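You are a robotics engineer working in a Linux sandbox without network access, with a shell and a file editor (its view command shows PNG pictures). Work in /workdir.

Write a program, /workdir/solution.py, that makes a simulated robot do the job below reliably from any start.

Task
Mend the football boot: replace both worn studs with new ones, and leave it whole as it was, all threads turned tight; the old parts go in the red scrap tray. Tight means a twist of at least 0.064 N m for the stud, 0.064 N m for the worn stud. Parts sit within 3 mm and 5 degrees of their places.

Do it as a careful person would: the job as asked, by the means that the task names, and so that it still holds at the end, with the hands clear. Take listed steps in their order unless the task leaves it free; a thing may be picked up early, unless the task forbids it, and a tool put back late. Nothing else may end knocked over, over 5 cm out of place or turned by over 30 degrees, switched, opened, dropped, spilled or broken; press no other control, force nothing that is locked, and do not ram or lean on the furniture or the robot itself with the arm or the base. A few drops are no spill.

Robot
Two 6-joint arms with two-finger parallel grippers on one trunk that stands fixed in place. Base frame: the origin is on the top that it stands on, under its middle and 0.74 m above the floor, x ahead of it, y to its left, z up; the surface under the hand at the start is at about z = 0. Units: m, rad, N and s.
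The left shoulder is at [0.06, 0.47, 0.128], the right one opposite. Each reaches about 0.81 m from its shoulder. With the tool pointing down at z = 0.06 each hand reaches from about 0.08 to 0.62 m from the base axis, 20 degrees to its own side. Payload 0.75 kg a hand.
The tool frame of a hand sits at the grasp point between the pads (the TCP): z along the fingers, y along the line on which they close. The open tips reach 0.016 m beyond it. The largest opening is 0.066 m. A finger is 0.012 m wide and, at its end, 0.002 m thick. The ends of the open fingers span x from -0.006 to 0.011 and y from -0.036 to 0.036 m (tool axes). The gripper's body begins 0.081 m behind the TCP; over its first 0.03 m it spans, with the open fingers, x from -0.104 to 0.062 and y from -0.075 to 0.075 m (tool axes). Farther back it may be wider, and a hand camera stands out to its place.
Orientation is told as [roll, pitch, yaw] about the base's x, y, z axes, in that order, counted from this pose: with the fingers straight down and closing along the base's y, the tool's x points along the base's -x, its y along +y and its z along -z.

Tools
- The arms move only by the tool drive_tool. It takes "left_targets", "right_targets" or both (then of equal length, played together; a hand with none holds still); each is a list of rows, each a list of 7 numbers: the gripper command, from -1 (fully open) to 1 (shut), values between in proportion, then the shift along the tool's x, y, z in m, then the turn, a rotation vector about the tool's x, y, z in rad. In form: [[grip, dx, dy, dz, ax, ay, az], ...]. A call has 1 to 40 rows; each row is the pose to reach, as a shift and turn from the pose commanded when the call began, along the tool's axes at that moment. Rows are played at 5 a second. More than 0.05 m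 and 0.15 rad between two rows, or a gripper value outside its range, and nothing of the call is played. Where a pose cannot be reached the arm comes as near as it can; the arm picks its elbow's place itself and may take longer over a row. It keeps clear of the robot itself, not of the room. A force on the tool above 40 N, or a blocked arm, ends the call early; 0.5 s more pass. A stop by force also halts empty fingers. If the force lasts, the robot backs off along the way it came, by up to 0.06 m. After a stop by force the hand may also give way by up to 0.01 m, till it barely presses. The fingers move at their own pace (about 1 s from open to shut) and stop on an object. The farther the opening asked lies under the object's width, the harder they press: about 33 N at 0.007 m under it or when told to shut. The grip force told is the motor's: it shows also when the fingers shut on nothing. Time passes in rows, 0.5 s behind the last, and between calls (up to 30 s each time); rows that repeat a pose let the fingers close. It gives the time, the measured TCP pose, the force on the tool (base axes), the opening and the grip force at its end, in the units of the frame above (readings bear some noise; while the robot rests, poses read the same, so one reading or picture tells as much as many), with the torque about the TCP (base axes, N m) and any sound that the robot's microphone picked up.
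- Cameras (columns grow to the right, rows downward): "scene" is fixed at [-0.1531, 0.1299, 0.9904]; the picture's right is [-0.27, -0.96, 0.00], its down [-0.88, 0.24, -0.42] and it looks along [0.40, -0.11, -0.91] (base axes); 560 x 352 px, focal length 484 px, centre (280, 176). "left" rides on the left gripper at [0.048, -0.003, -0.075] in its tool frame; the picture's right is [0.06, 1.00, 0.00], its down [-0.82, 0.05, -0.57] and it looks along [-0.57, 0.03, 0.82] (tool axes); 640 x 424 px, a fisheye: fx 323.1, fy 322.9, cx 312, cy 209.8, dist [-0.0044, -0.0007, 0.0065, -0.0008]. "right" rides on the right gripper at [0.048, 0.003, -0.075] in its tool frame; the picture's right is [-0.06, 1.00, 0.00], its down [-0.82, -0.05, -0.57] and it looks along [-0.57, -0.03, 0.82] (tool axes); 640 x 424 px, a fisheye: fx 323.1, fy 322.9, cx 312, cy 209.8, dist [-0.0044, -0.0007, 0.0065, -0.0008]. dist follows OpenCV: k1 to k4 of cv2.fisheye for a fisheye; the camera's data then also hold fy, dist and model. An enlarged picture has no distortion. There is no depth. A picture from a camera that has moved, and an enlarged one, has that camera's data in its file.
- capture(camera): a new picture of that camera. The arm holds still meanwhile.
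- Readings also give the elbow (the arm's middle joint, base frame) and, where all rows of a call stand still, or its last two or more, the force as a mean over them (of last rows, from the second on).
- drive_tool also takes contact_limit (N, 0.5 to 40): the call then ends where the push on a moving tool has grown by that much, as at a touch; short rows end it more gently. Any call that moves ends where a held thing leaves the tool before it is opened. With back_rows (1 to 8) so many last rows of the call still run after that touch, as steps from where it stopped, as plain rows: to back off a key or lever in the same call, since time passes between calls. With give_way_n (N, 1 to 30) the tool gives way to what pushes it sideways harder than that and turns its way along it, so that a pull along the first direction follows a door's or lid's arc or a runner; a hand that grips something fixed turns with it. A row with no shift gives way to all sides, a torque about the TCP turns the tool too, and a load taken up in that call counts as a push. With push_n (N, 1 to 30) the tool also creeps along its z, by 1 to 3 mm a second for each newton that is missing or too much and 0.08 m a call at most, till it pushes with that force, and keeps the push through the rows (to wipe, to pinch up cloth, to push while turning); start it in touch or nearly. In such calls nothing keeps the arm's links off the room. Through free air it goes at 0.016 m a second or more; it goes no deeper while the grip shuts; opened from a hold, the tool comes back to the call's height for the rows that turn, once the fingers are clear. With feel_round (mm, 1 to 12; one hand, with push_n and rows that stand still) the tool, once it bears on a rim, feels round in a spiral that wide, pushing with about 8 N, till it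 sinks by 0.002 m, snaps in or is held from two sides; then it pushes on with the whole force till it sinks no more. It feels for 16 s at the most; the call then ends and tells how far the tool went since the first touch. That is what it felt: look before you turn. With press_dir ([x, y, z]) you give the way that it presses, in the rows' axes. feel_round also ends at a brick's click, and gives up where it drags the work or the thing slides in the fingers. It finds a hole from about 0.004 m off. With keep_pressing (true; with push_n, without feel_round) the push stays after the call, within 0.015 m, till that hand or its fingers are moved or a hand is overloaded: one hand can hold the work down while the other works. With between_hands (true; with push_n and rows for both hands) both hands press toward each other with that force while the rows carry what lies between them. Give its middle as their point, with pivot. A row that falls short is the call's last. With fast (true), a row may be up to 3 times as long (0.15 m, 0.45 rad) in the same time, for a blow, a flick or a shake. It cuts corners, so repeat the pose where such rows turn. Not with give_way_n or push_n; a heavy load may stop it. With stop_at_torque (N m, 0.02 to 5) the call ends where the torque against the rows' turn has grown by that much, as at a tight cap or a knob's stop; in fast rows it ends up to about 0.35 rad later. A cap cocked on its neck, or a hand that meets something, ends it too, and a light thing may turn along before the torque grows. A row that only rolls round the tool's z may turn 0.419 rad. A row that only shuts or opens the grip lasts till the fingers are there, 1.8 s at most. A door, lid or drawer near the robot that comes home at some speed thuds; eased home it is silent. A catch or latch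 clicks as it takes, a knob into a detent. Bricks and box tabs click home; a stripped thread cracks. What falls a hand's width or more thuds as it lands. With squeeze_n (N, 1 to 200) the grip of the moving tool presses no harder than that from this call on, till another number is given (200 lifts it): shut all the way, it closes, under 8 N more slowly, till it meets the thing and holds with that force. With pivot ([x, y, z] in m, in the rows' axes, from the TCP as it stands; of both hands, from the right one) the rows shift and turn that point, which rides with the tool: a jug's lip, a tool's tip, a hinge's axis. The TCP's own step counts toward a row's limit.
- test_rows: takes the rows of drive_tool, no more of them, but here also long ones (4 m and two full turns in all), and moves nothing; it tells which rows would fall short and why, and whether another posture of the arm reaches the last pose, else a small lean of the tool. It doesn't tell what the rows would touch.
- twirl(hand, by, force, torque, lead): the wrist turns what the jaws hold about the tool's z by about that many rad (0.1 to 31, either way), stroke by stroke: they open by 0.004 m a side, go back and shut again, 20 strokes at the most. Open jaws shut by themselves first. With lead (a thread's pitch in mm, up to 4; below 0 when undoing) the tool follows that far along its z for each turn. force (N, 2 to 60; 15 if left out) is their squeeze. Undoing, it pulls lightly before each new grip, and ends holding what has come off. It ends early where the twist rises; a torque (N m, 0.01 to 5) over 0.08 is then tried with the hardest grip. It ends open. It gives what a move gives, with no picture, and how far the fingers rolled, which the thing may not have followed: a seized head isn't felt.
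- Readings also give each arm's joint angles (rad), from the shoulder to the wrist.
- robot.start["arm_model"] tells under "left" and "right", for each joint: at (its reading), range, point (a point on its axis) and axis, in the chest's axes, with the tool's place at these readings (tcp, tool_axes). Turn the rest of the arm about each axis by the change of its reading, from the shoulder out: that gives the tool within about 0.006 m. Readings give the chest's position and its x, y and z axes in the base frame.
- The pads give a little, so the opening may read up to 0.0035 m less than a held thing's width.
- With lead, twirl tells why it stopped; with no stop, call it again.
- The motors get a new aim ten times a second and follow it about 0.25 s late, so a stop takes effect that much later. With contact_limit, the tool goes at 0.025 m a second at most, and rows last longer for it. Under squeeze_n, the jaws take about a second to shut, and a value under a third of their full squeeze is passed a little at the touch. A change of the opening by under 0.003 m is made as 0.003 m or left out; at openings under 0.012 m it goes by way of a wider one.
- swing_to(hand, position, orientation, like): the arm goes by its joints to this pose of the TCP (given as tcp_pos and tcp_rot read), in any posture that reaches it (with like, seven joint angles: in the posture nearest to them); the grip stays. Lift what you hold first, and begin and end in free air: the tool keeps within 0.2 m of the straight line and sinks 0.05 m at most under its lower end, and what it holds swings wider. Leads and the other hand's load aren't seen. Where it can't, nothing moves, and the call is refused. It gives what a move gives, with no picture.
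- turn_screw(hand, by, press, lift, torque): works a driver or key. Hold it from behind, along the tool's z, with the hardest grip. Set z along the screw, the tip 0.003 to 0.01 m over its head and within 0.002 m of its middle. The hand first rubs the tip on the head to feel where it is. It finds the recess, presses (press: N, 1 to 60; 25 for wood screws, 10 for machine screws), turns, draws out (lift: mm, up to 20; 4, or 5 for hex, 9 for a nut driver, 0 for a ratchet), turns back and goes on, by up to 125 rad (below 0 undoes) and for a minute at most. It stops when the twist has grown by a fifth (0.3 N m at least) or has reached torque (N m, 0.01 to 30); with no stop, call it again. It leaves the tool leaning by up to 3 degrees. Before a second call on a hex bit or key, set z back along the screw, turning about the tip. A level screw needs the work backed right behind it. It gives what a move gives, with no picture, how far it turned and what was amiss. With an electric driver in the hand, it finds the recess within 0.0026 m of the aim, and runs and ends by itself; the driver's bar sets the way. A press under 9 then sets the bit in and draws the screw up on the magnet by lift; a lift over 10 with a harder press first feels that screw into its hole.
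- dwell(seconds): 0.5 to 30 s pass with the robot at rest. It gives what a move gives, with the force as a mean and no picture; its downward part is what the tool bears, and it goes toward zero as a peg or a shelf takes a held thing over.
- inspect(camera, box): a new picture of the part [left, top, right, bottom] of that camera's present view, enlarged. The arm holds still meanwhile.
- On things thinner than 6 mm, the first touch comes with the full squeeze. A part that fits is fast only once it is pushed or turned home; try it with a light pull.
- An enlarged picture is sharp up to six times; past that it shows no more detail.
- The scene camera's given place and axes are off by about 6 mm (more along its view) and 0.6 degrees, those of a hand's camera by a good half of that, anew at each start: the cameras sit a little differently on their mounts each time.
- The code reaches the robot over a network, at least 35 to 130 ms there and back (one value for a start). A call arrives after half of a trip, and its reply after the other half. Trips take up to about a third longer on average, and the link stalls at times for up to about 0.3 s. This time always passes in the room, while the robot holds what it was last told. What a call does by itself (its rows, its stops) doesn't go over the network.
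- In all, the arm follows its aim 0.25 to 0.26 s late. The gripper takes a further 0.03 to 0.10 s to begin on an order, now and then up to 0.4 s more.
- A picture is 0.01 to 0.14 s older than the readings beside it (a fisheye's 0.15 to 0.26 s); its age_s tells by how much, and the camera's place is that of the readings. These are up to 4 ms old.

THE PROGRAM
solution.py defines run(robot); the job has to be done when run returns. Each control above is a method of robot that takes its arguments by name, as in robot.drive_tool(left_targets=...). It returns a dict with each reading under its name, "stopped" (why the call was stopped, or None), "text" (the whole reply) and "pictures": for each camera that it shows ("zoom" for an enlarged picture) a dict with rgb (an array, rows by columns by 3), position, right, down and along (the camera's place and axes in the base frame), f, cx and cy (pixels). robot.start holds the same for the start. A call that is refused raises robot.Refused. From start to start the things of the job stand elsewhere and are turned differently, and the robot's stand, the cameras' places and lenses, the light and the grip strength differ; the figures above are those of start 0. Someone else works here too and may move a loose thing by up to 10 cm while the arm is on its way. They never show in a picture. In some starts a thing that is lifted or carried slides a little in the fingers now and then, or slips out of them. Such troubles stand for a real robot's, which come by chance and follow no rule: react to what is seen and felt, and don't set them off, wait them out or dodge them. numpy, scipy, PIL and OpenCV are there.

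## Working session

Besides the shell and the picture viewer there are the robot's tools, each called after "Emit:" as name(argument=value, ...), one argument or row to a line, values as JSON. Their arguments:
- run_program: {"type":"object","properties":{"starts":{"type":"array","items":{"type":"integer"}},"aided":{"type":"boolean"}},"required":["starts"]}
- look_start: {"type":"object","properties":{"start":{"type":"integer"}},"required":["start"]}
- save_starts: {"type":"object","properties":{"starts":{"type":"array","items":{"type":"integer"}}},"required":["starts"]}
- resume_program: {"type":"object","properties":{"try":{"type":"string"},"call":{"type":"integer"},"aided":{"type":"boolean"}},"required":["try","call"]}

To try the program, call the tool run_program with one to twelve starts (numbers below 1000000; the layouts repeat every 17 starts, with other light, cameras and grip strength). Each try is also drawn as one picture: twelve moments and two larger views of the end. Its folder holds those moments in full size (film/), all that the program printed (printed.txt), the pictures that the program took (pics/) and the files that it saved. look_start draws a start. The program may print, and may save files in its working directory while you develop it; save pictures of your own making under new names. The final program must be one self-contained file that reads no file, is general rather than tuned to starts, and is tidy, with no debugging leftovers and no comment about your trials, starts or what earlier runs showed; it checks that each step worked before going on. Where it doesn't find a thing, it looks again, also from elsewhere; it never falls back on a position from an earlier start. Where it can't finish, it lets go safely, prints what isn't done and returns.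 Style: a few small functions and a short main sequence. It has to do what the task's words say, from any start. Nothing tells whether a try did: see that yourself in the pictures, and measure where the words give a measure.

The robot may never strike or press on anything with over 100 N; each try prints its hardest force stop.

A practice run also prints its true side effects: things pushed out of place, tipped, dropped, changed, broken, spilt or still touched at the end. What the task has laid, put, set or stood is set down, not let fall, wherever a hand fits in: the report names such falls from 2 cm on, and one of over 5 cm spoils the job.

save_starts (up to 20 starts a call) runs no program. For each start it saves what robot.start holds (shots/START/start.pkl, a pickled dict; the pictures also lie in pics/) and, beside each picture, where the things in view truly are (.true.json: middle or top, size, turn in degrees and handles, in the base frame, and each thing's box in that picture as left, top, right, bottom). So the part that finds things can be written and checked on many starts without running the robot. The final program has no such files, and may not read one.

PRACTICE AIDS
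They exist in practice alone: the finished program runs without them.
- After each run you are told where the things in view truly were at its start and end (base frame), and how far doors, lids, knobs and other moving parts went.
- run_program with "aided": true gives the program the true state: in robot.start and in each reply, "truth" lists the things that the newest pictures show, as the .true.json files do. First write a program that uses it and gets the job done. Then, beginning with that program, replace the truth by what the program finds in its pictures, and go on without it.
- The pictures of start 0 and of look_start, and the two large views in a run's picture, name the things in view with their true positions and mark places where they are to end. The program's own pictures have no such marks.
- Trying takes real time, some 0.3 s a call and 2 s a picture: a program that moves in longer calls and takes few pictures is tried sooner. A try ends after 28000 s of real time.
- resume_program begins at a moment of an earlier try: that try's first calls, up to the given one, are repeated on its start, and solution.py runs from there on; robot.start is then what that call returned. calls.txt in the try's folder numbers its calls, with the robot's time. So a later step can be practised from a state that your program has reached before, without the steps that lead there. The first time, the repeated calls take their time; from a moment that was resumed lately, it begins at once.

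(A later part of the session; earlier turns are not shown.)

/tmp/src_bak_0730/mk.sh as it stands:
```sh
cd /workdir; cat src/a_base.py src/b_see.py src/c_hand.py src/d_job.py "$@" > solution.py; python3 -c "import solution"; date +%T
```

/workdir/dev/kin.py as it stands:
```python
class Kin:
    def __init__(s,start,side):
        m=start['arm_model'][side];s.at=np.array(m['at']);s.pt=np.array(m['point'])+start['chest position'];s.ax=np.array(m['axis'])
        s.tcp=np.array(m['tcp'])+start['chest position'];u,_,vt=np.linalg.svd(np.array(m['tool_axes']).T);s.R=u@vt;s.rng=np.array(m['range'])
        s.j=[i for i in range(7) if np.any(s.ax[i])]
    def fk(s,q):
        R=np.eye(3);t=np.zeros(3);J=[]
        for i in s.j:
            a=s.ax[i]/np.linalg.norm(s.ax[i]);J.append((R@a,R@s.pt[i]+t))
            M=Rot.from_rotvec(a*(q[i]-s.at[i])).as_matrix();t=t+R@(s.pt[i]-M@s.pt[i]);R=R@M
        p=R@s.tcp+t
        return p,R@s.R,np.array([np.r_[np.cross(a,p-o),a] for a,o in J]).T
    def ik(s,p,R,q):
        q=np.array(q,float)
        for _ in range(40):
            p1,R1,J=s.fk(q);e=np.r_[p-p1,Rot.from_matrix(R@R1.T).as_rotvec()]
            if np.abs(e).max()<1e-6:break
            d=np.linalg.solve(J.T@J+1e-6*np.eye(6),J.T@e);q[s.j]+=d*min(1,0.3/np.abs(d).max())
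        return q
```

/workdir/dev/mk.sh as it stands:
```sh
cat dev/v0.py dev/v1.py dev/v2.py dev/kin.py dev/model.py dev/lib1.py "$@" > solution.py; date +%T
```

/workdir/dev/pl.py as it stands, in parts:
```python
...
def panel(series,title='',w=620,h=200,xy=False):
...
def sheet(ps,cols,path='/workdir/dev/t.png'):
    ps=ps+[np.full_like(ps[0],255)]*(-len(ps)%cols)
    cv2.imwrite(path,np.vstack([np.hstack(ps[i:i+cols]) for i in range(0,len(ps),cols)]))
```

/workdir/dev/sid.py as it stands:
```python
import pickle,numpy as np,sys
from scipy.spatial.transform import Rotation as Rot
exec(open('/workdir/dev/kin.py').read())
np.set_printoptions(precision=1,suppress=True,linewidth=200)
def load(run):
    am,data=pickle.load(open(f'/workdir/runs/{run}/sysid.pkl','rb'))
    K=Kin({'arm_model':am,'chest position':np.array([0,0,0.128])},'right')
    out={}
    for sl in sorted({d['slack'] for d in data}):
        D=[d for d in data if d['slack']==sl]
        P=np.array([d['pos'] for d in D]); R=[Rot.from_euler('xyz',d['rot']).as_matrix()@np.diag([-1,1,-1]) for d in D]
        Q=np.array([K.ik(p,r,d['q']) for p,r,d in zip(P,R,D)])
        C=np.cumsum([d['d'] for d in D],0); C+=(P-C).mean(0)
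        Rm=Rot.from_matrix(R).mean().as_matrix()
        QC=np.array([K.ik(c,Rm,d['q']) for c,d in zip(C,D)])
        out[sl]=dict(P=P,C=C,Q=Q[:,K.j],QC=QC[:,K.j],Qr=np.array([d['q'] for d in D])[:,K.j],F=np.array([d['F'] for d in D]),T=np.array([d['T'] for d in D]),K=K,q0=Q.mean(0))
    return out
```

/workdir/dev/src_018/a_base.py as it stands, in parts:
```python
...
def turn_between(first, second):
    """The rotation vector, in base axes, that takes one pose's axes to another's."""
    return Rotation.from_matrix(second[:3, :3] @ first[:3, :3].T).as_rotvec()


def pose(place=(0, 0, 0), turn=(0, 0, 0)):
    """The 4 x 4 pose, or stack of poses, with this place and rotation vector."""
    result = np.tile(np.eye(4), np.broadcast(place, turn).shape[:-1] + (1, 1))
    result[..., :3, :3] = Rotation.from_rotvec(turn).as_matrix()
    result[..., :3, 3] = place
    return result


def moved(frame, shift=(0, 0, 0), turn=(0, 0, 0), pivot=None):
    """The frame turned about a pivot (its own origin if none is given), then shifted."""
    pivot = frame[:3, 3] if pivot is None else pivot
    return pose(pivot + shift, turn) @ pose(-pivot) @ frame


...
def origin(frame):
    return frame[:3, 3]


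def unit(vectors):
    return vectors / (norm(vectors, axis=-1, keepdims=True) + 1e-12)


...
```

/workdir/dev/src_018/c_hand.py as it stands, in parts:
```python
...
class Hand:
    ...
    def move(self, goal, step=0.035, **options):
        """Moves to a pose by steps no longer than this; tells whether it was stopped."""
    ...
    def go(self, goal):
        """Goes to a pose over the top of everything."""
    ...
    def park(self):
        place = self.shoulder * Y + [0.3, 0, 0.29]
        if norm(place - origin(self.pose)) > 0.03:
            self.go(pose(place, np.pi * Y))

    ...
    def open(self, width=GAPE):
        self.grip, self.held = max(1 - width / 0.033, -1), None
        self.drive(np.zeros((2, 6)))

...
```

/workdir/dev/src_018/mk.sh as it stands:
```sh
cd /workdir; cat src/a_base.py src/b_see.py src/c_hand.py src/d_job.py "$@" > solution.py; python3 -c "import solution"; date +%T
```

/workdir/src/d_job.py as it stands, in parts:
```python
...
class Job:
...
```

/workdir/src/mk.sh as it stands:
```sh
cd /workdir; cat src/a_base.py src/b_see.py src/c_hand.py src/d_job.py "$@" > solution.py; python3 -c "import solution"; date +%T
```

View /workdir/dev/t.png

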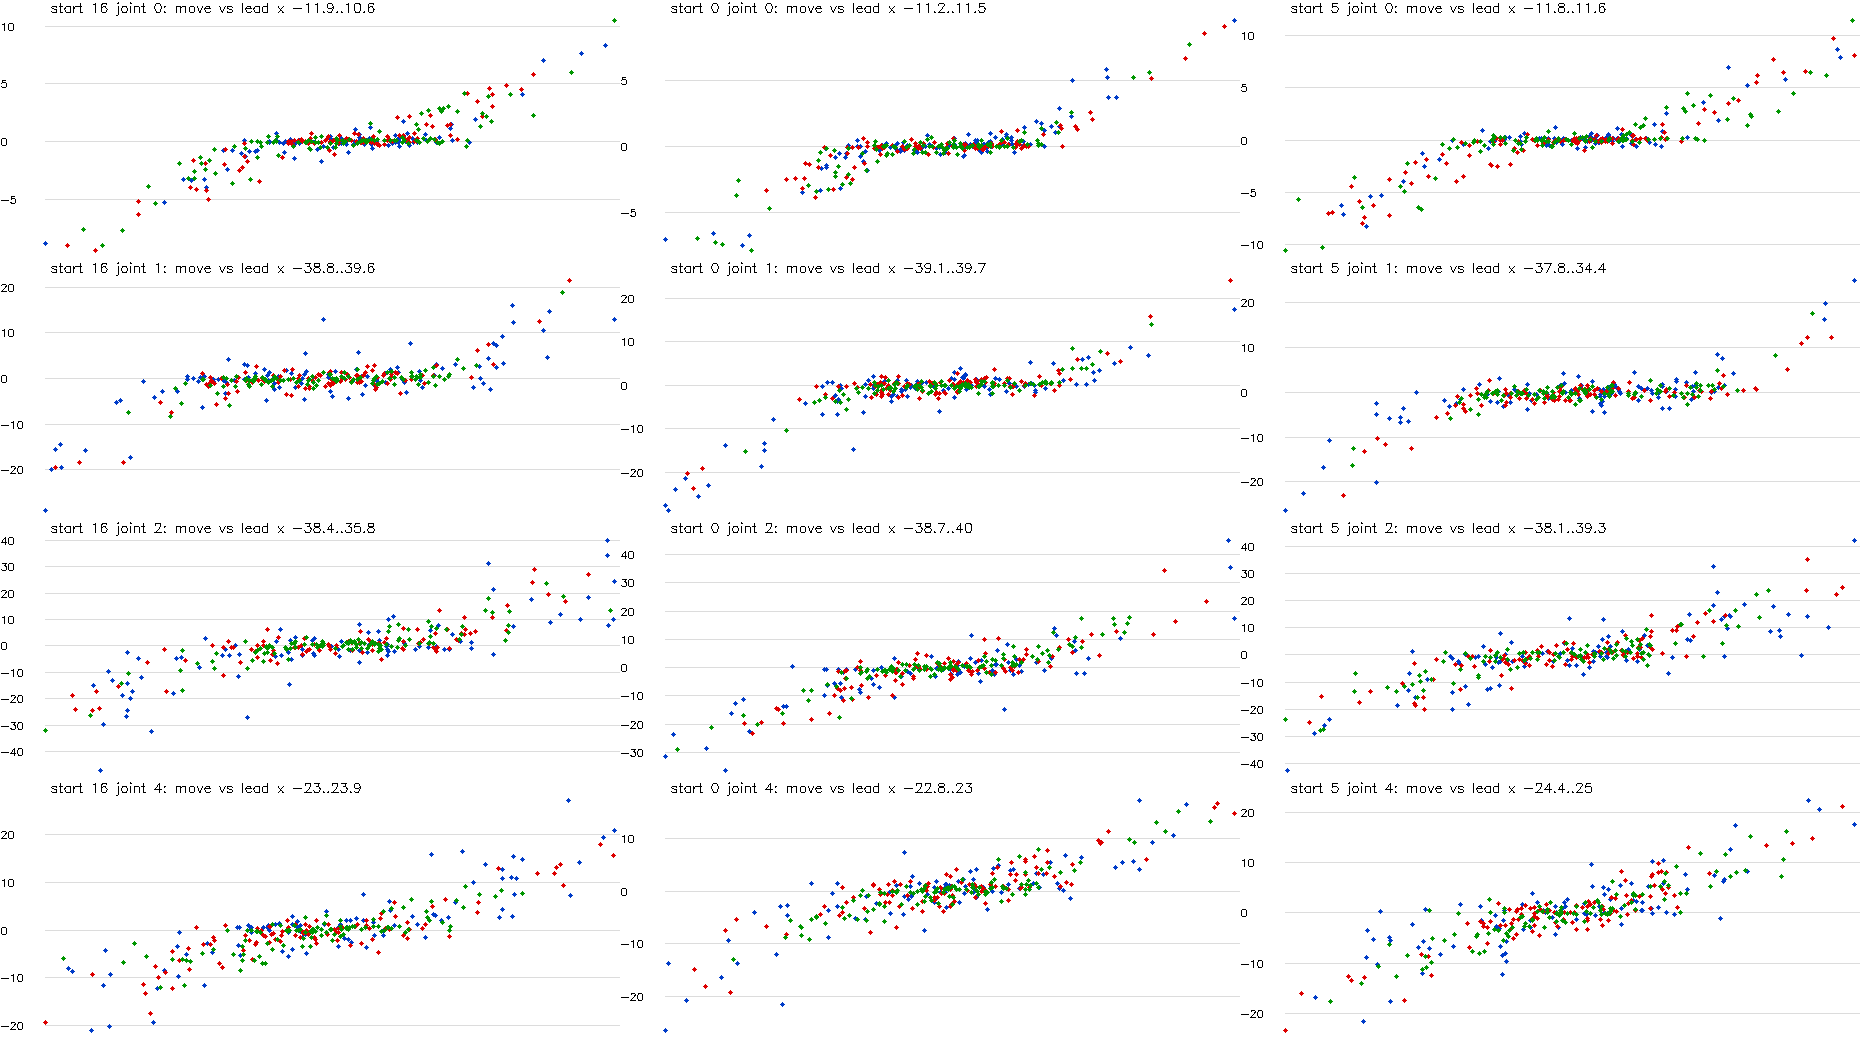

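```bash
cd /workdir && cat > /tmp/p.py <<'E'
exec(open('/workdir/dev/sid.py').read()); exec(open('/workdir/dev/pl.py').read())
ps=[]
O={r:load('019_start'+r) for r in('16','0','5')}
for j in (0,1,2,4):
    for r,o in O.items():
        S=[]
        for sl,d in o.items():
            K=d['K']; J=K.fk(d['q0'])[2]; tau=np.c_[d['F'],d['T']]@J
            e=(d['QC'][:,j]-d['Qr'][:,j])*1e3; e-=e.mean()
            S.append((e,tau[:,j])); a=np.polyfit(tau[:,j],e,1); print(r,j,sl,a,'res %.1f of %.1f'%(np.std(e-np.polyval(a,tau[:,j])),e.std()))
        ps.append(panel(S,f'start {r} joint {j}: torque vs lead',h=260,xy=True))
sheet(ps,3)
E
python3 /tmp/p.py
```

```text
16 0 0.003 [-0.3  0. ] res 2.1 of 2.1
16 0 0.02 [-1.9  0. ] res 1.9 of 2.0
16 0 0.06 [-1. -0.] res 2.5 of 2.5
0 0 0.003 [-0.1 -0. ] res 2.2 of 2.2
0 0 0.02 [1. 0.] res 2.6 of 2.6
0 0 0.06 [-1.5 -0. ] res 2.2 of 2.2
5 0 0.003 [-0.1 -0. ] res 2.3 of 2.3
5 0 0.02 [ 0.5 -0. ] res 2.4 of 2.4
5 0 0.06 [-0.3  0. ] res 2.8 of 2.8
16 1 0.003 [13.4 -1.2] res 11.3 of 13.9
16 1 0.02 [ 8.7 -1.1] res 8.3 of 9.4
16 1 0.06 [ 1.7 -0.1] res 10.1 of 10.1
0 1 0.003 [14.5 -2. ] res 10.0 of 12.3
0 1 0.02 [ 7.5 -1.1] res 7.6 of 8.4
0 1 0.06 [ 6.4 -0.6] res 8.4 of 8.6
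5 1 0.003 [10.6 -1.5] res 8.8 of 11.0
5 1 0.02 [13.5 -1. ] res 7.5 of 9.9
5 1 0.06 [ 5.5 -0.5] res 8.9 of 9.2
16 2 0.003 [-7.7 -0.5] res 9.8 of 12.5
16 2 0.02 [-5.8 -0.6] res 7.1 of 8.9
16 2 0.06 [-8.2 -2. ] res 5.2 of 8.1
0 2 0.003 [-7.5 -0.7] res 11.7 of 13.4
0 2 0.02 [-5.8  0.2] res 5.9 of 7.5
0 2 0.06 [-7.2 -0.9] res 3.8 of 6.5
5 2 0.003 [-4.6 -0. ] res 9.2 of 10.4
5 2 0.02 [-5.9 -1. ] res 4.8 of 7.5
5 2 0.06 [-8.  -0.6] res 5.1 of 8.3
16 4 0.003 [3.9 0.6] res 5.1 of 6.2
16 4 0.02 [2.9 0.5] res 4.0 of 4.5
16 4 0.06 [4.  0.9] res 4.2 of 4.6
0 4 0.003 [3.8 0.8] res 6.4 of 7.0
0 4 0.02 [2.6 0.2] res 3.8 of 4.1
0 4 0.06 [4.2 0.6] res 3.0 of 3.6
5 4 0.003 [1.9 0.2] res 5.1 of 5.4
5 4 0.02 [2.5 0.6] res 2.9 of 3.4
5 4 0.06 [4.6 0.5] res 3.5 of 4.2
```

View /workdir/dev/t.png

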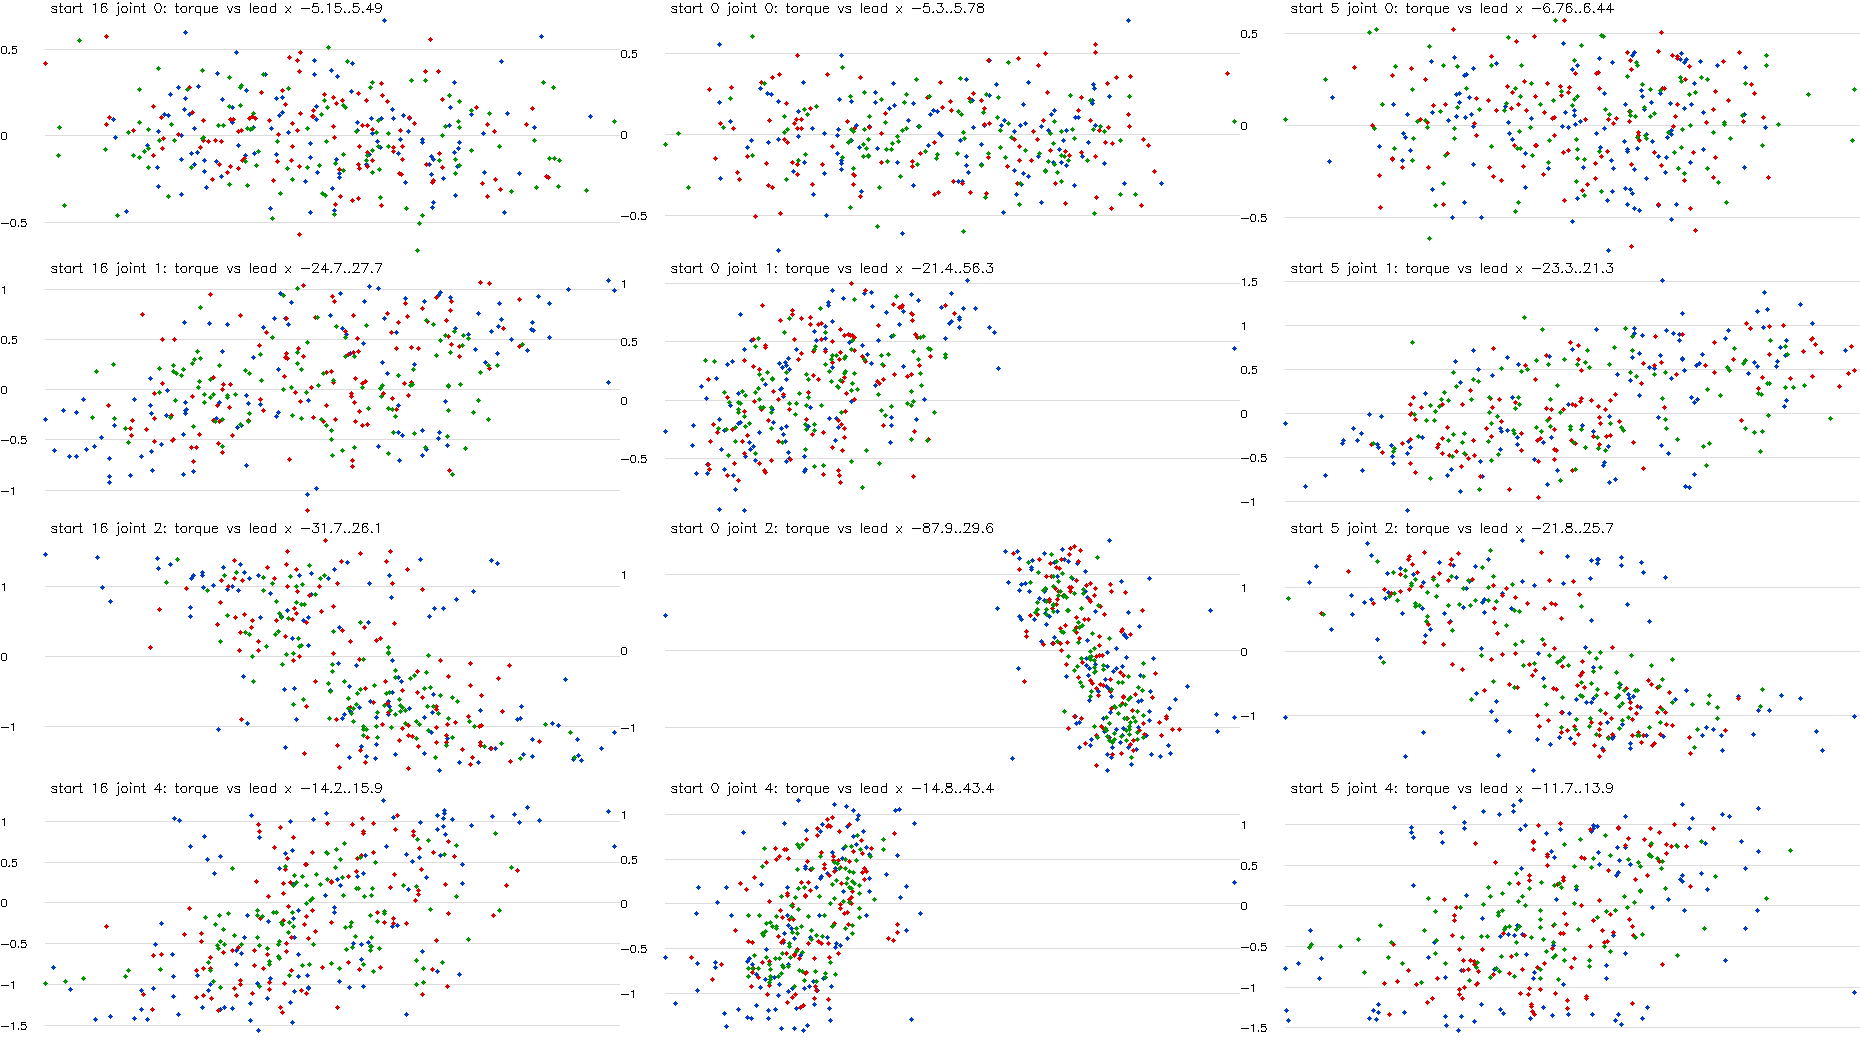

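```bash
cd /workdir && cat > dev/x4.py <<'E'
PLAY = np.array([0.003, 0.017, 0.009, 0.004, 0.004, 0.004])
def jac(h, tip):
    wrist = origin(h.pose) - h.length * h.read[:3, 2]; arm = wrist - h.shoulder
    level = unit(np.cross(arm, Z))
    elbow = h.shoulder + arm / 2 + np.cross(level, unit(arm)) * np.sqrt(max(h.link ** 2 - arm @ arm / 4, 1e-4))
    axes = np.array([Z, level, level, level, np.cross(level, Z), Z]); pts = np.array([h.shoulder, h.shoulder, elbow, wrist, wrist, wrist])
    return np.c_[np.cross(axes, tip - pts), axes].T
def miss(a, b): return np.r_[origin(b) - origin(a), turn_between(a, b)]
def step(h, goal):
    h.move(goal, step=0.008)
    h.lead = np.clip(h.lead + np.linalg.solve(jac(h, origin(h.pose)), miss(h.pose, goal)), -PLAY, PLAY)
def settle(h, goal, v, its=8):
    errs = []
    for k in range(its + 1):
        m = miss(h.pose, goal); errs.append(m)
        if k == its or (norm(m[:3]) < 0.0005 and norm(m[3:]) < 0.03): break
        if v == 0 or norm(m[:3]) > 0.012:
            step(h, moved(goal, turn=-min(0.3, 0.02 / norm(m[3:])) * m[3:])); continue
        J = jac(h, origin(h.pose)); W = 1 / np.array([3e-4] * 3 + [0.012] * 3)
        sq = np.array([0.01, 0.002, 0.015, 0.02, 0.01, 0.02])
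        a = np.linalg.lstsq(np.vstack([J * W[:, None], np.diag(1 / sq)]), np.r_[W * m, np.zeros(6)], rcond=None)[0]
        if v >= 2:
            need = np.tanh(a / (0.25 * PLAY))
            a = a + (0.4, 0.7)[v - 2] * np.abs(need) * (np.sign(a) * PLAY - h.lead) * [1, 0, 1, 1, 1, 0]
        c = J @ a
        step(h, moved(h.pose, c[:3], c[3:]))
    return errs
def _run(robot):
    job = Job(robot); h = job.right; job.left.park(); h.lead = np.zeros(6)
    rng = np.random.default_rng(int(robot.start['right_tcp_pos'][0] * 1e4))
    data = []
    for slack in (0.003, 0.02, 0.07, 1):
        for r in np.arange(0.56, 0.3, -0.002):
            goal = pose(h.shoulder * [1, 1, 0] + r * np.array([np.cos(1.0), np.sin(1.0), 0]) + 0.205 * Z, 1.0 * Z) @ pose(turn=np.pi * Y)
            if h.slack(goal) > slack: break
        if slack == 1: goal = pose([0.33, -0.42, 0.09], np.pi * Y)
        h.go(goal)
        for k in range(5):
            for v in rng.permutation(4):
                step(h, moved(goal, rng.normal(0, 0.004, 3) + 0.018 * Z)) if slack > 0.01 else step(h, moved(goal, rng.normal(0, 0.004, 3) + [-0.008, -0.012, 0.018]))
                data.append(dict(slack=slack, v=v, kind='far', errs=settle(h, goal, v)))
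                g2 = moved(h.pose, rng.normal(0, 0.0011, 3))
                data.append(dict(slack=slack, v=v, kind='near', errs=settle(h, g2, v, 5)))
    pickle.dump(data, open('settle.pkl', 'wb'))
E
sh src/mk.sh src/z_dbg.py dev/x4.py
```

```text
09:52:34
```

Emit:
run_program(
  starts=[16,0,5,1,2,4],
  aided=true,
)

```text
start 16: the program ran to its end; ended at 1128 s after 1021 calls; force stops 0; side effects: none; picture: runs/020_start16/film.png
truly, at the start (base frame, m): football boot middle [0.371, 0.052, 0.074], turned -65.0 degrees; stud middle [0.288, -0.186, 0.037], turned -76.0 degrees; stud middle [0.432, -0.031, 0.154], turned -65.0 degrees; stud middle [0.339, 0.054, 0.154], turned -65.0 degrees; stud middle [0.3, -0.235, 0.037], turned -76.0 degrees; stud middle [0.32, 0.1, 0.154], turned -65.0 degrees; stud middle [0.369, 0.123, 0.154], turned -65.0 degrees; worn stud middle [0.394, -0.048, 0.152], turned -65.0 degrees; worn stud middle [0.39, 0.077, 0.152], turned -65.0 degrees; red scrap tray top [0.315, 0.336, 0.004], turned -110.0 degrees; stud block middle [0.294, -0.211, 0.015], turned -76.0 degrees; red scrap tray middle [0.315, 0.336, 0.013], turned -110.0 degrees
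truly, at the end (base frame, m): football boot middle [0.371, 0.052, 0.074], turned -65.0 degrees; stud middle [0.288, -0.186, 0.037], turned -76.0 degrees; stud middle [0.432, -0.031, 0.154], turned -65.0 degrees; stud middle [0.339, 0.054, 0.154], turned -65.0 degrees; stud middle [0.3, -0.235, 0.037], turned -76.0 degrees; stud middle [0.32, 0.1, 0.154], turned -65.0 degrees; stud middle [0.369, 0.123, 0.154], turned -65.0 degrees; worn stud middle [0.394, -0.048, 0.152], turned -65.0 degrees; worn stud middle [0.39, 0.077, 0.152], turned -65.0 degrees; red scrap tray top [0.315, 0.336, 0.004], turned -110.0 degrees; stud block middle [0.294, -0.211, 0.015], turned -76.0 degrees; red scrap tray middle [0.315, 0.336, 0.013], turned -110.0 degrees
solution.py:1025: RuntimeWarning: divide by zero encountered in scalar divide
  step(h, moved(goal, turn=-min(0.3, 0.02 / norm(m[3:])) * m[3:])); continue
real 1029 s

start 0: the program ran to its end; ended at 1053 s after 995 calls; force stops 0; side effects: none; picture: runs/020_start0/film.png
truly, at the start (base frame, m): football boot middle [0.199, -0.017, 0.074], turned -52.0 degrees; stud middle [0.292, -0.234, 0.037], turned -74.0 degrees; stud middle [0.277, -0.083, 0.154], turned -52.0 degrees; stud middle [0.167, -0.022, 0.154], turned -52.0 degrees; stud middle [0.305, -0.282, 0.037], turned -74.0 degrees; stud middle [0.138, 0.019, 0.154], turned -52.0 degrees; stud middle [0.181, 0.052, 0.154], turned -52.0 degrees; worn stud middle [0.244, -0.109, 0.152], turned -52.0 degrees; worn stud middle [0.212, 0.013, 0.152], turned -52.0 degrees; red scrap tray top [0.323, 0.265, 0.004], turned -69.0 degrees; stud block middle [0.298, -0.258, 0.015], turned -74.0 degrees; red scrap tray middle [0.323,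 0.265, 0.013], turned -69.0 degrees
truly, at the end (base frame, m): football boot middle [0.199, -0.017, 0.074], turned -52.0 degrees; stud middle [0.292, -0.234, 0.037], turned -74.0 degrees; stud middle [0.277, -0.083, 0.154], turned -52.0 degrees; stud middle [0.167, -0.022, 0.154], turned -52.0 degrees; stud middle [0.305, -0.282, 0.037], turned -74.0 degrees; stud middle [0.138, 0.019, 0.154], turned -52.0 degrees; stud middle [0.181, 0.052, 0.154], turned -52.0 degrees; worn stud middle [0.244, -0.109, 0.152], turned -52.0 degrees; worn stud middle [0.212, 0.013, 0.152], turned -52.0 degrees; red scrap tray top [0.323, 0.265, 0.004], turned -69.0 degrees; stud block middle [0.298, -0.258, 0.015], turned -74.0 degrees; red scrap tray middle [0.323, 0.265, 0.013], turned -69.0 degrees
solution.py:1025: RuntimeWarning: divide by zero encountered in scalar divide
  step(h, moved(goal, turn=-min(0.3, 0.02 / norm(m[3:])) * m[3:])); continue
real 962 s

start 5: the program ran to its end; ended at 1084 s after 1017 calls; force stops 0; side effects: none; picture: runs/020_start5/film.png
truly, at the start (base frame, m): football boot middle [0.216, -0.001, 0.074], turned -116.0 degrees; stud middle [0.333, -0.236, 0.037], turned -84.0 degrees; stud middle [0.191, -0.101, 0.154], turned -116.0 degrees; stud middle [0.197, 0.024, 0.154], turned -116.0 degrees; stud middle [0.338, -0.285, 0.037], turned -84.0 degrees; stud middle [0.221, 0.068, 0.154], turned -116.0 degrees; stud middle [0.269, 0.045, 0.154], turned -116.0 degrees; worn stud middle [0.153, -0.083, 0.152], turned -116.0 degrees; worn stud middle [0.247, 0.0, 0.152], turned -116.0 degrees; red scrap tray top [0.298, 0.235, 0.004], turned -62.0 degrees; red scrap tray middle [0.298, 0.235, 0.013], turned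 -62.0 degrees; stud block middle [0.336, -0.26, 0.015], turned -84.0 degrees
truly, at the end (base frame, m): football boot middle [0.216, -0.001, 0.074], turned -116.0 degrees; stud middle [0.333, -0.236, 0.037], turned -84.0 degrees; stud middle [0.191, -0.101, 0.154], turned -116.0 degrees; stud middle [0.197, 0.024, 0.154], turned -116.0 degrees; stud middle [0.338, -0.285, 0.037], turned -84.0 degrees; stud middle [0.221, 0.068, 0.154], turned -116.0 degrees; stud middle [0.269, 0.045, 0.154], turned -116.0 degrees; worn stud middle [0.153, -0.083, 0.152], turned -116.0 degrees; worn stud middle [0.247, 0.0, 0.152], turned -116.0 degrees; red scrap tray top [0.298, 0.235, 0.004], turned -62.0 degrees; stud block middle [0.336, -0.26, 0.015], turned -84.0 degrees; red scrap tray middle [0.298, 0.235, 0.013], turned -62.0 degrees
solution.py:1025: RuntimeWarning: divide by zero encountered in scalar divide
  step(h, moved(goal, turn=-min(0.3, 0.02 / norm(m[3:])) * m[3:])); continue
real 990 s

start 1: the program ran to its end; ended at 1016 s after 986 calls; force stops 0; side effects: none; picture: runs/020_start1/film.png
truly, at the start (base frame, m): football boot middle [0.239, 0.048, 0.074], turned -77.0 degrees; stud middle [0.172, -0.201, 0.037], turned -124.0 degrees; stud middle [0.282, -0.046, 0.154], turned -77.0 degrees; stud middle [0.209, 0.056, 0.154], turned -77.0 degrees; stud middle [0.145, -0.243, 0.037], turned -124.0 degrees; stud middle [0.2, 0.106, 0.154], turned -77.0 degrees; stud middle [0.252, 0.118, 0.154], turned -77.0 degrees; worn stud middle [0.241, -0.055, 0.152], turned -77.0 degrees; worn stud middle [0.263, 0.069, 0.152], turned -77.0 degrees; red scrap tray top [0.151, 0.268, 0.004], turned -89.0 degrees; stud block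 middle [0.159, -0.222, 0.015], turned -124.0 degrees; red scrap tray middle [0.151, 0.268, 0.013], turned -89.0 degrees
truly, at the end (base frame, m): football boot middle [0.239, 0.048, 0.074], turned -77.0 degrees; stud middle [0.172, -0.201, 0.037], turned -124.0 degrees; stud middle [0.282, -0.046, 0.154], turned -77.0 degrees; stud middle [0.209, 0.056, 0.154], turned -77.0 degrees; stud middle [0.145, -0.243, 0.037], turned -124.0 degrees; stud middle [0.2, 0.106, 0.154], turned -77.0 degrees; stud middle [0.252, 0.118, 0.154], turned -77.0 degrees; worn stud middle [0.241, -0.055, 0.152], turned -77.0 degrees; worn stud middle [0.263, 0.069, 0.152], turned -77.0 degrees; red scrap tray top [0.151, 0.268, 0.004], turned -89.0 degrees; stud block middle [0.159, -0.222, 0.015], turned -124.0 degrees; red scrap tray middle [0.151, 0.268, 0.013], turned -89.0 degrees
solution.py:1025: RuntimeWarning: divide by zero encountered in scalar divide
  step(h, moved(goal, turn=-min(0.3, 0.02 / norm(m[3:])) * m[3:])); continue
real 951 s

start 2: the program ran to its end; ended at 1059 s after 973 calls; force stops 0; side effects: none; picture: runs/020_start2/film.png
truly, at the start (base frame, m): football boot middle [0.206, -0.001, 0.074], turned -61.0 degrees; stud middle [0.244, -0.238, 0.037], turned -91.0 degrees; stud middle [0.273, -0.079, 0.154], turned -61.0 degrees; stud middle [0.174, -0.002, 0.154], turned -61.0 degrees; stud middle [0.244, -0.288, 0.037], turned -91.0 degrees; stud middle [0.151, 0.043, 0.154], turned -61.0 degrees; stud middle [0.198, 0.069, 0.154], turned -61.0 degrees; worn stud middle [0.237, -0.1, 0.152], turned -61.0 degrees; worn stud middle [0.223, 0.026, 0.152], turned -61.0 degrees; red scrap tray top [0.253, 0.235, 0.004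], turned -100.0 degrees; stud block middle [0.244, -0.263, 0.015], turned -91.0 degrees; red scrap tray middle [0.253, 0.235, 0.013], turned -100.0 degrees
truly, at the end (base frame, m): football boot middle [0.206, -0.001, 0.074], turned -61.0 degrees; stud middle [0.244, -0.238, 0.037], turned -91.0 degrees; stud middle [0.273, -0.079, 0.154], turned -61.0 degrees; stud middle [0.174, -0.002, 0.154], turned -61.0 degrees; stud middle [0.244, -0.288, 0.037], turned -91.0 degrees; stud middle [0.151, 0.043, 0.154], turned -61.0 degrees; stud middle [0.198, 0.069, 0.154], turned -61.0 degrees; worn stud middle [0.237, -0.1, 0.152], turned -61.0 degrees; worn stud middle [0.223, 0.026, 0.152], turned -61.0 degrees; red scrap tray top [0.253, 0.235, 0.004], turned -100.0 degrees; stud block middle [0.244, -0.263, 0.015], turned -91.0 degrees; red scrap tray middle [0.253, 0.235, 0.013], turned -100.0 degrees
solution.py:1025: RuntimeWarning: divide by zero encountered in scalar divide
  step(h, moved(goal, turn=-min(0.3, 0.02 / norm(m[3:])) * m[3:])); continue
real 987 s

start 4: the program ran to its end; ended at 1131 s after 993 calls; force stops 0; side effects: none; picture: runs/020_start4/film.png
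truly, at the start (base frame, m): football boot middle [0.189, -0.016, 0.074], turned -127.0 degrees; stud middle [0.097, -0.222, 0.037], turned -98.0 degrees; stud middle [0.146, -0.109, 0.154], turned -127.0 degrees; stud middle [0.176, 0.013, 0.154], turned -127.0 degrees; stud middle [0.09, -0.272, 0.037], turned -98.0 degrees; stud middle [0.207, 0.052, 0.154], turned -127.0 degrees; stud middle [0.251, 0.02, 0.154], turned -127.0 degrees; worn stud middle [0.112, -0.084, 0.152], turned -127.0 degrees; worn stud middle [0.221, -0.02, 0.152], turned -127.0 degrees; red scrap tray top [0.107, 0.267, 0.004], turned -71.0 degrees; stud block middle [0.093, -0.247, 0.015], turned -98.0 degrees; red scrap tray middle [0.107, 0.267, 0.013], turned -71.0 degrees
truly, at the end (base frame, m): football boot middle [0.189, -0.016, 0.074], turned -127.0 degrees; stud middle [0.097, -0.222, 0.037], turned -98.0 degrees; stud middle [0.146, -0.109, 0.154], turned -127.0 degrees; stud middle [0.176, 0.013, 0.154], turned -127.0 degrees; stud middle [0.09, -0.272, 0.037], turned -98.0 degrees; stud middle [0.207, 0.052, 0.154], turned -127.0 degrees; stud middle [0.251, 0.02, 0.154], turned -127.0 degrees; worn stud middle [0.112, -0.084, 0.152], turned -127.0 degrees; worn stud middle [0.221, -0.02, 0.152], turned -127.0 degrees; red scrap tray top [0.107, 0.267, 0.004], turned -71.0 degrees; stud block middle [0.093, -0.247, 0.015], turned -98.0 degrees; red scrap tray middle [0.107, 0.267, 0.013], turned -71.0 degrees
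solution.py:1025: RuntimeWarning: divide by zero encountered in scalar divide
  step(h, moved(goal, turn=-min(0.3, 0.02 / norm(m[3:])) * m[3:])); continue
real 1055 s
```

```bash
cd /workdir && cat > dev/sa.py <<'E'
import pickle,glob,numpy as np,sys
np.set_printoptions(precision=1,suppress=True,linewidth=200)
D=[d for f in glob.glob(f'/workdir/runs/{sys.argv[1]}_*/settle.pkl') for d in pickle.load(open(f,'rb'))]
for kind in('far','near'):
  for sl in sorted({d['slack'] for d in D}):
    for v in sorted({d['v'] for d in D}):
        E=[np.array(d['errs']) for d in D if (d['kind'],d['slack'],d['v'])==(kind,sl,v)]
        n=9 if kind=='far' else 6
        P=np.array([[np.linalg.norm(e[min(k,len(e)-1),:3]) for k in range(n)] for e in E])*1e3
        R=np.array([np.linalg.norm(e[-1,3:]) for e in E])*1e3
        print(kind,sl,v,'its %.1f'%np.mean([len(e)-1 for e in E]),'conv %.2f'%np.mean(P[:,-1]<0.5),'med',np.median(P,0)[1:],'p90',np.percentile(P,90,axis=0)[1:],'max late %.1f'%P[:,3:].max(),'rot %.0f/%.0f'%(np.median(R),R.max()))
    print()
E
python3 dev/sa.py 020
```

```text
far 0.003 0 its 7.3 conv 0.23 med [12.9  2.8  1.8  2.4  1.7  1.7  2.1  2.3] p90 [14.6  4.7  3.7  5.3  5.5  5.7  4.7  6.3] max late 10.9 rot 5/17
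far 0.003 1 its 7.5 conv 0.13 med [12.1  2.7  1.7  1.5  1.6  1.4  1.6  1.7] p90 [15.3  5.2  4.1  3.2  3.7  4.   3.5  2.9] max late 8.2 rot 6/26
far 0.003 2 its 6.9 conv 0.33 med [12.4  2.3  1.4  1.3  1.3  1.   1.3  1.1] p90 [14.   3.7  3.6  3.7  2.4  2.4  2.2  3.8] max late 5.7 rot 5/24
far 0.003 3 its 7.1 conv 0.30 med [12.1  1.6  1.5  1.9  1.4  1.1  1.1  1.4] p90 [13.5  3.7  3.4  3.5  3.4  2.8  2.7  3.6] max late 6.2 rot 7/28

far 0.02 0 its 7.3 conv 0.23 med [6.4 3.  1.3 1.3 1.3 1.4 1.2 1.3] p90 [11.1  6.8  4.   3.5  2.7  3.5  5.8  5.3] max late 9.5 rot 5/18
far 0.02 1 its 7.0 conv 0.27 med [6.3 2.2 1.5 1.4 1.5 1.3 1.4 1.1] p90 [11.9  5.4  3.5  2.6  2.7  2.8  2.7  2.4] max late 5.4 rot 9/25
far 0.02 2 its 7.2 conv 0.37 med [7.7 2.  1.6 1.6 1.3 0.9 0.9 0.8] p90 [11.6  3.2  3.9  3.1  2.7  2.7  1.9  1.8] max late 4.9 rot 12/21
far 0.02 3 its 6.8 conv 0.43 med [7.1 1.8 1.6 1.4 1.2 0.9 0.9 0.6] p90 [11.4  3.2  2.8  2.7  2.8  2.4  3.5  2.9] max late 7.4 rot 9/21

far 0.07 0 its 7.4 conv 0.13 med [5.7 1.7 1.6 1.6 1.6 1.4 1.4 1.3] p90 [9.5 4.6 4.1 3.7 2.4 2.5 2.2 2.3] max late 5.3 rot 4/10
far 0.07 1 its 7.8 conv 0.07 med [5.  1.8 1.2 1.6 1.3 1.2 1.1 1.2] p90 [8.6 4.  2.4 2.6 2.7 2.1 2.4 1.9] max late 4.1 rot 7/33
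far 0.07 2 its 6.9 conv 0.43 med [4.7 2.  1.4 1.  0.9 0.8 0.8 0.6] p90 [7.7 3.  2.4 2.3 2.  1.6 1.2 1.4] max late 3.0 rot 6/26
far 0.07 3 its 6.9 conv 0.37 med [3.9 1.2 1.  0.9 1.  1.1 1.  0.8] p90 [8.3 2.7 2.4 1.9 1.6 1.5 1.9 1.7] max late 3.3 rot 6/27

far 1 0 its 7.4 conv 0.30 med [7.8 1.3 1.4 1.7 1.7 1.3 1.1 0.9] p90 [10.   3.1  2.9  3.   2.7  2.5  2.2  1.7] max late 4.0 rot 5/11
far 1 1 its 6.4 conv 0.40 med [8.6 1.1 1.  1.1 1.2 0.9 0.9 0.6] p90 [9.7 2.8 1.7 1.8 2.6 2.3 2.1 1.2] max late 4.2 rot 10/38
far 1 2 its 6.6 conv 0.57 med [8.6 1.2 1.2 1.1 0.9 0.5 0.5 0.5] p90 [10.1  2.4  1.9  2.   1.7  1.7  1.5  1.3] max late 3.2 rot 11/41
far 1 3 its 6.1 conv 0.63 med [8.1 1.1 1.1 0.9 0.8 0.6 0.5 0.5] p90 [10.2  1.9  2.1  1.5  1.3  1.1  1.2  1.2] max late 2.6 rot 12/28

near 0.003 0 its 4.5 conv 0.20 med [1.9 2.1 2.  1.4 1.3] p90 [4.  4.2 3.4 3.3 7.1] max late 13.7 rot 4/20
near 0.003 1 its 4.4 conv 0.23 med [1.5 1.3 1.5 1.4 1.3] p90 [2.8 3.9 3.  4.3 3.9] max late 8.8 rot 7/16
near 0.003 2 its 4.5 conv 0.17 med [1.4 1.4 1.7 1.2 1.4] p90 [3.9 3.2 4.4 3.  4.5] max late 8.8 rot 5/16
near 0.003 3 its 4.6 conv 0.20 med [1.4 1.6 1.4 1.2 1.3] p90 [3.  3.2 2.9 3.7 4.2] max late 6.5 rot 6/13

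near 0.02 0 its 4.7 conv 0.10 med [1.6 1.6 1.4 1.3 1.2] p90 [4.  4.8 3.5 3.  3.2] max late 8.1 rot 3/12
near 0.02 1 its 4.7 conv 0.13 med [1.5 1.7 1.1 1.3 1.3] p90 [2.4 3.1 2.5 2.1 3.2] max late 3.9 rot 6/14
near 0.02 2 its 4.6 conv 0.17 med [1.5 1.2 1.2 1.3 1.1] p90 [2.3 2.1 2.9 2.7 2.6] max late 5.5 rot 6/12
near 0.02 3 its 4.4 conv 0.27 med [1.2 1.2 1.4 1.3 1.3] p90 [2.3 2.9 3.5 2.6 2.8] max late 4.2 rot 5/12

near 0.07 0 its 4.1 conv 0.30 med [1.4 0.9 0.8 0.9 0.9] p90 [2.5 2.2 2.4 2.3 1.8] max late 4.6 rot 4/10
near 0.07 1 its 4.5 conv 0.23 med [1.4 1.2 1.2 1.  1. ] p90 [2.5 1.9 1.8 1.6 1.9] max late 2.8 rot 7/16
near 0.07 2 its 4.3 conv 0.30 med [1.2 1.  0.9 0.8 0.8] p90 [2.  1.7 1.8 1.7 1.8] max late 3.4 rot 4/15
near 0.07 3 its 4.0 conv 0.37 med [1.1 0.9 0.8 0.9 0.6] p90 [1.8 2.  1.9 1.6 1.3] max late 3.1 rot 5/12

near 1 0 its 3.9 conv 0.40 med [1.3 1.  1.  0.9 0.9] p90 [2.1 2.1 1.9 1.6 1.6] max late 2.8 rot 3/9
near 1 1 its 4.2 conv 0.47 med [1.2 1.1 1.2 0.9 0.6] p90 [1.8 1.8 2.2 1.8 1.4] max late 3.0 rot 5/15
near 1 2 its 4.2 conv 0.47 med [1.3 1.1 0.8 0.7 0.6] p90 [1.9 1.6 1.7 1.3 1.5] max late 2.8 rot 5/11
near 1 3 its 3.2 conv 0.77 med [0.9 0.7 0.5 0.5 0.4] p90 [1.6 1.2 1.1 1.3 1.2] max late 2.2 rot 5/11
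```

```bash
cd /workdir && cat > /tmp/p.py <<'E'
import pickle,glob,numpy as np,sys
np.set_printoptions(precision=1,suppress=True,linewidth=220,formatter={'float':lambda x:'%5.1f'%x})
D=[d for f in sorted(glob.glob(f'/workdir/runs/020_*/settle.pkl')) for d in pickle.load(open(f,'rb'))]
u=np.array([np.cos(1),np.sin(1),0]); t=np.array([-np.sin(1),np.cos(1),0])
for sl in (0.02,):
  for d in [d for d in D if d['slack']==sl and d['v']==3 and d['kind']=='far'][:14]:
    e=np.array(d['errs'])*1e3
    print('rad',e[:,:3]@u,'| tan',e[:,:3]@t); print('z  ',e[:,2],'| pit',e[:,3:]@t); print()
for v in range(4):
    for sl in (0.003,0.02,0.07):
        E=np.concatenate([np.array(d['errs'])[3:] for d in D if d['slack']==sl and d['v']==v and len(d['errs'])>3])*1e3
        print(v,sl,'rms rad tan z',np.sqrt(np.mean((E[:,:3]@np.c_[u,t,[0,0,1]])**2,0)))
E
python3 /tmp/p.py
```

```text
rad [  3.6   0.0   0.2   0.5   0.3  -0.0  -0.0  -0.2   0.2] | tan [  8.6   2.9  -1.4  -0.2  -0.4   0.6   0.6  -1.0  -0.7]
z   [ -9.4  -3.6  -1.4  -0.5   0.3   0.2   0.0  -0.2  -0.2] | pit [ -9.0   7.0   5.0   3.0   3.0   5.0   5.0   7.0   3.0]

rad [  5.3   1.4   0.5   0.5  -0.0  -0.1   0.5  -0.8  -0.5] | tan [  3.9   1.6   0.2   0.2  -1.3  -1.4   0.5   0.3  -0.1]
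z   [-11.3  -9.3   1.6   1.5   1.3   1.1  -0.1  -3.4  -2.8] | pit [-12.0   9.0   6.0   4.0   5.0   7.0   5.0  15.0  14.0]

rad [  4.8   2.8  -1.4  -0.5   1.6  -0.2   0.0  -0.3   0.3] | tan [-10.1  -1.2   0.8   0.9  -0.4  -0.5  -0.2  -0.2  -0.1]
z   [ -6.6  -9.0  -2.3  -0.3   3.8  -0.8   1.0  -0.6   3.8] | pit [-10.0   2.0  14.0   9.0  -5.0   5.0   5.0   5.0   0.0]

rad [  1.0  -2.2   0.5  -0.3   0.5   0.3  -0.8  -0.7   1.1] | tan [  1.5   0.0   0.1  -0.4  -0.8  -0.1  -0.0   0.3   0.3]
z   [-34.9   7.7   2.9  -1.0   2.3   2.0  -3.6  -2.5   2.9] | pit [ 19.0 -10.0 -21.0 -12.0 -18.0 -17.0  -7.0  -9.0 -20.0]

rad [  1.7   0.1  -0.1  -0.3   0.0  -0.1   0.5   0.3   0.2] | tan [  1.9  -0.2  -0.3  -0.7   0.1   0.2   0.5  -0.1  -0.5]
z   [ -5.7  -4.0   2.6   1.0  -0.9  -1.1   3.1   2.4  -1.7] | pit [-14.0  -5.0 -10.0  -7.0  -7.0  -5.0 -10.0  -9.0  -5.0]

rad [ -1.9  -3.0  -0.1  -0.1  -0.0  -0.0] | tan [  1.5   1.8   0.5   0.1  -0.1  -0.0]
z   [-20.2  11.1   2.0  -2.3  -2.2  -0.3] | pit [ 10.0 -10.0 -18.0 -12.0 -12.0 -14.0]

rad [  0.5   0.4  -0.7   0.2   0.2  -0.1   0.0] | tan [ -1.4   0.1   1.0  -0.2  -0.5  -0.2  -0.2]
z   [-11.8  -3.3   0.3   0.5   0.6  -1.2  -0.3] | pit [  7.0  -2.0  -2.0  -9.0  -9.0  -5.0  -9.0]

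rad [ -0.4  -3.1   0.3  -0.5  -0.6   0.6  -0.6  -0.7  -0.0] | tan [ -4.4  -2.0   0.3   0.3   0.3   0.3   0.1   0.1  -0.1]
z   [-29.3   7.0   1.8  -2.2   1.2  -1.4  -1.5  -0.9   0.3] | pit [ 23.0  -5.0 -16.0 -10.0 -12.0 -16.0  -9.0  -9.0 -12.0]

rad [ -4.3  -2.8   0.8   0.7   1.0  -1.0  -0.1  -0.8   0.1] | tan [ -1.3  -1.0  -0.4  -0.2   0.2   0.1   0.3  -0.8  -0.4]
z   [-25.2   9.8  -1.1  -0.5  -0.8   1.1  -1.1   1.2  -0.3] | pit [ 16.0 -12.0 -16.0 -16.0 -16.0  -7.0  -9.0  -7.0 -11.0]

rad [  2.2  -2.8   0.7   0.1  -0.7  -0.0] | tan [  1.2   1.2   1.2   0.1   0.1  -0.0]
z   [-25.5   6.4   3.3  -4.2   0.0  -0.2] | pit [  7.0  -5.0 -19.0  -9.0  -9.0 -10.0]

rad [  4.7  -0.9  -0.1   1.0  -0.7   0.8   0.9  -1.8  -0.4] | tan [ -4.4  -0.2   0.5  -0.2   0.1  -0.1  -0.6   0.3   0.4]
z   [-12.8  -3.5   1.6   1.1  -3.3   2.7   0.6  -7.2  -3.1] | pit [-15.0   4.0  -4.0  -7.0   7.0   0.0  -0.0  24.0  12.0]

rad [ -3.3  -4.0  -1.1   1.2   1.3  -0.5   0.4  -0.8  -0.4] | tan [  4.0   2.7  -0.1  -0.4  -0.5  -0.7   0.5  -0.0  -0.3]
z   [-21.2  11.0  -0.9  -1.1  -1.3   2.0  -2.3   2.3   0.9] | pit [  3.0 -24.0  -7.0 -14.0 -12.0  -9.0  -7.0  -7.0  -4.0]

rad [  1.6  -0.3   0.3   0.4   0.4   0.2  -0.2  -0.3   0.2] | tan [  0.1  -1.2   0.4   0.5   0.4   0.1   0.6  -0.7  -0.5]
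z   [-11.5  -1.2  -0.4  -0.4  -0.4   2.6  -0.1  -0.4   1.9] | pit [  2.0  -3.0  -7.0  -7.0  -7.0  -9.0  -4.0  -3.0  -7.0]

rad [  9.9   2.1  -1.3  -0.6   0.5   0.5   0.5  -0.2   0.3] | tan [ -4.2  -3.4   1.4   1.1  -0.8  -0.6   1.4   1.4   0.1]
z   [-13.7 -15.5   0.5   1.3   1.1  -0.4  -0.4  -0.4   1.1] | pit [ -7.0  16.0  16.0  12.0   5.0   7.0   7.0  10.0   7.0]

0 0.003 rms rad tan z [  0.8   0.7   3.4]
0 0.02 rms rad tan z [  0.7   0.6   2.3]
0 0.07 rms rad tan z [  0.8   0.6   1.6]
1 0.003 rms rad tan z [  0.7   0.7   2.3]
1 0.02 rms rad tan z [  0.6   0.6   1.6]
1 0.07 rms rad tan z [  0.8   0.6   1.2]
2 0.003 rms rad tan z [  0.7   0.6   2.1]
2 0.02 rms rad tan z [  0.6   0.5   1.7]
2 0.07 rms rad tan z [  0.7   0.6   1.0]
3 0.003 rms rad tan z [  0.7   0.6   2.1]
3 0.02 rms rad tan z [  0.6   0.6   1.8]
3 0.07 rms rad tan z [  0.6   0.5   1.0]
```

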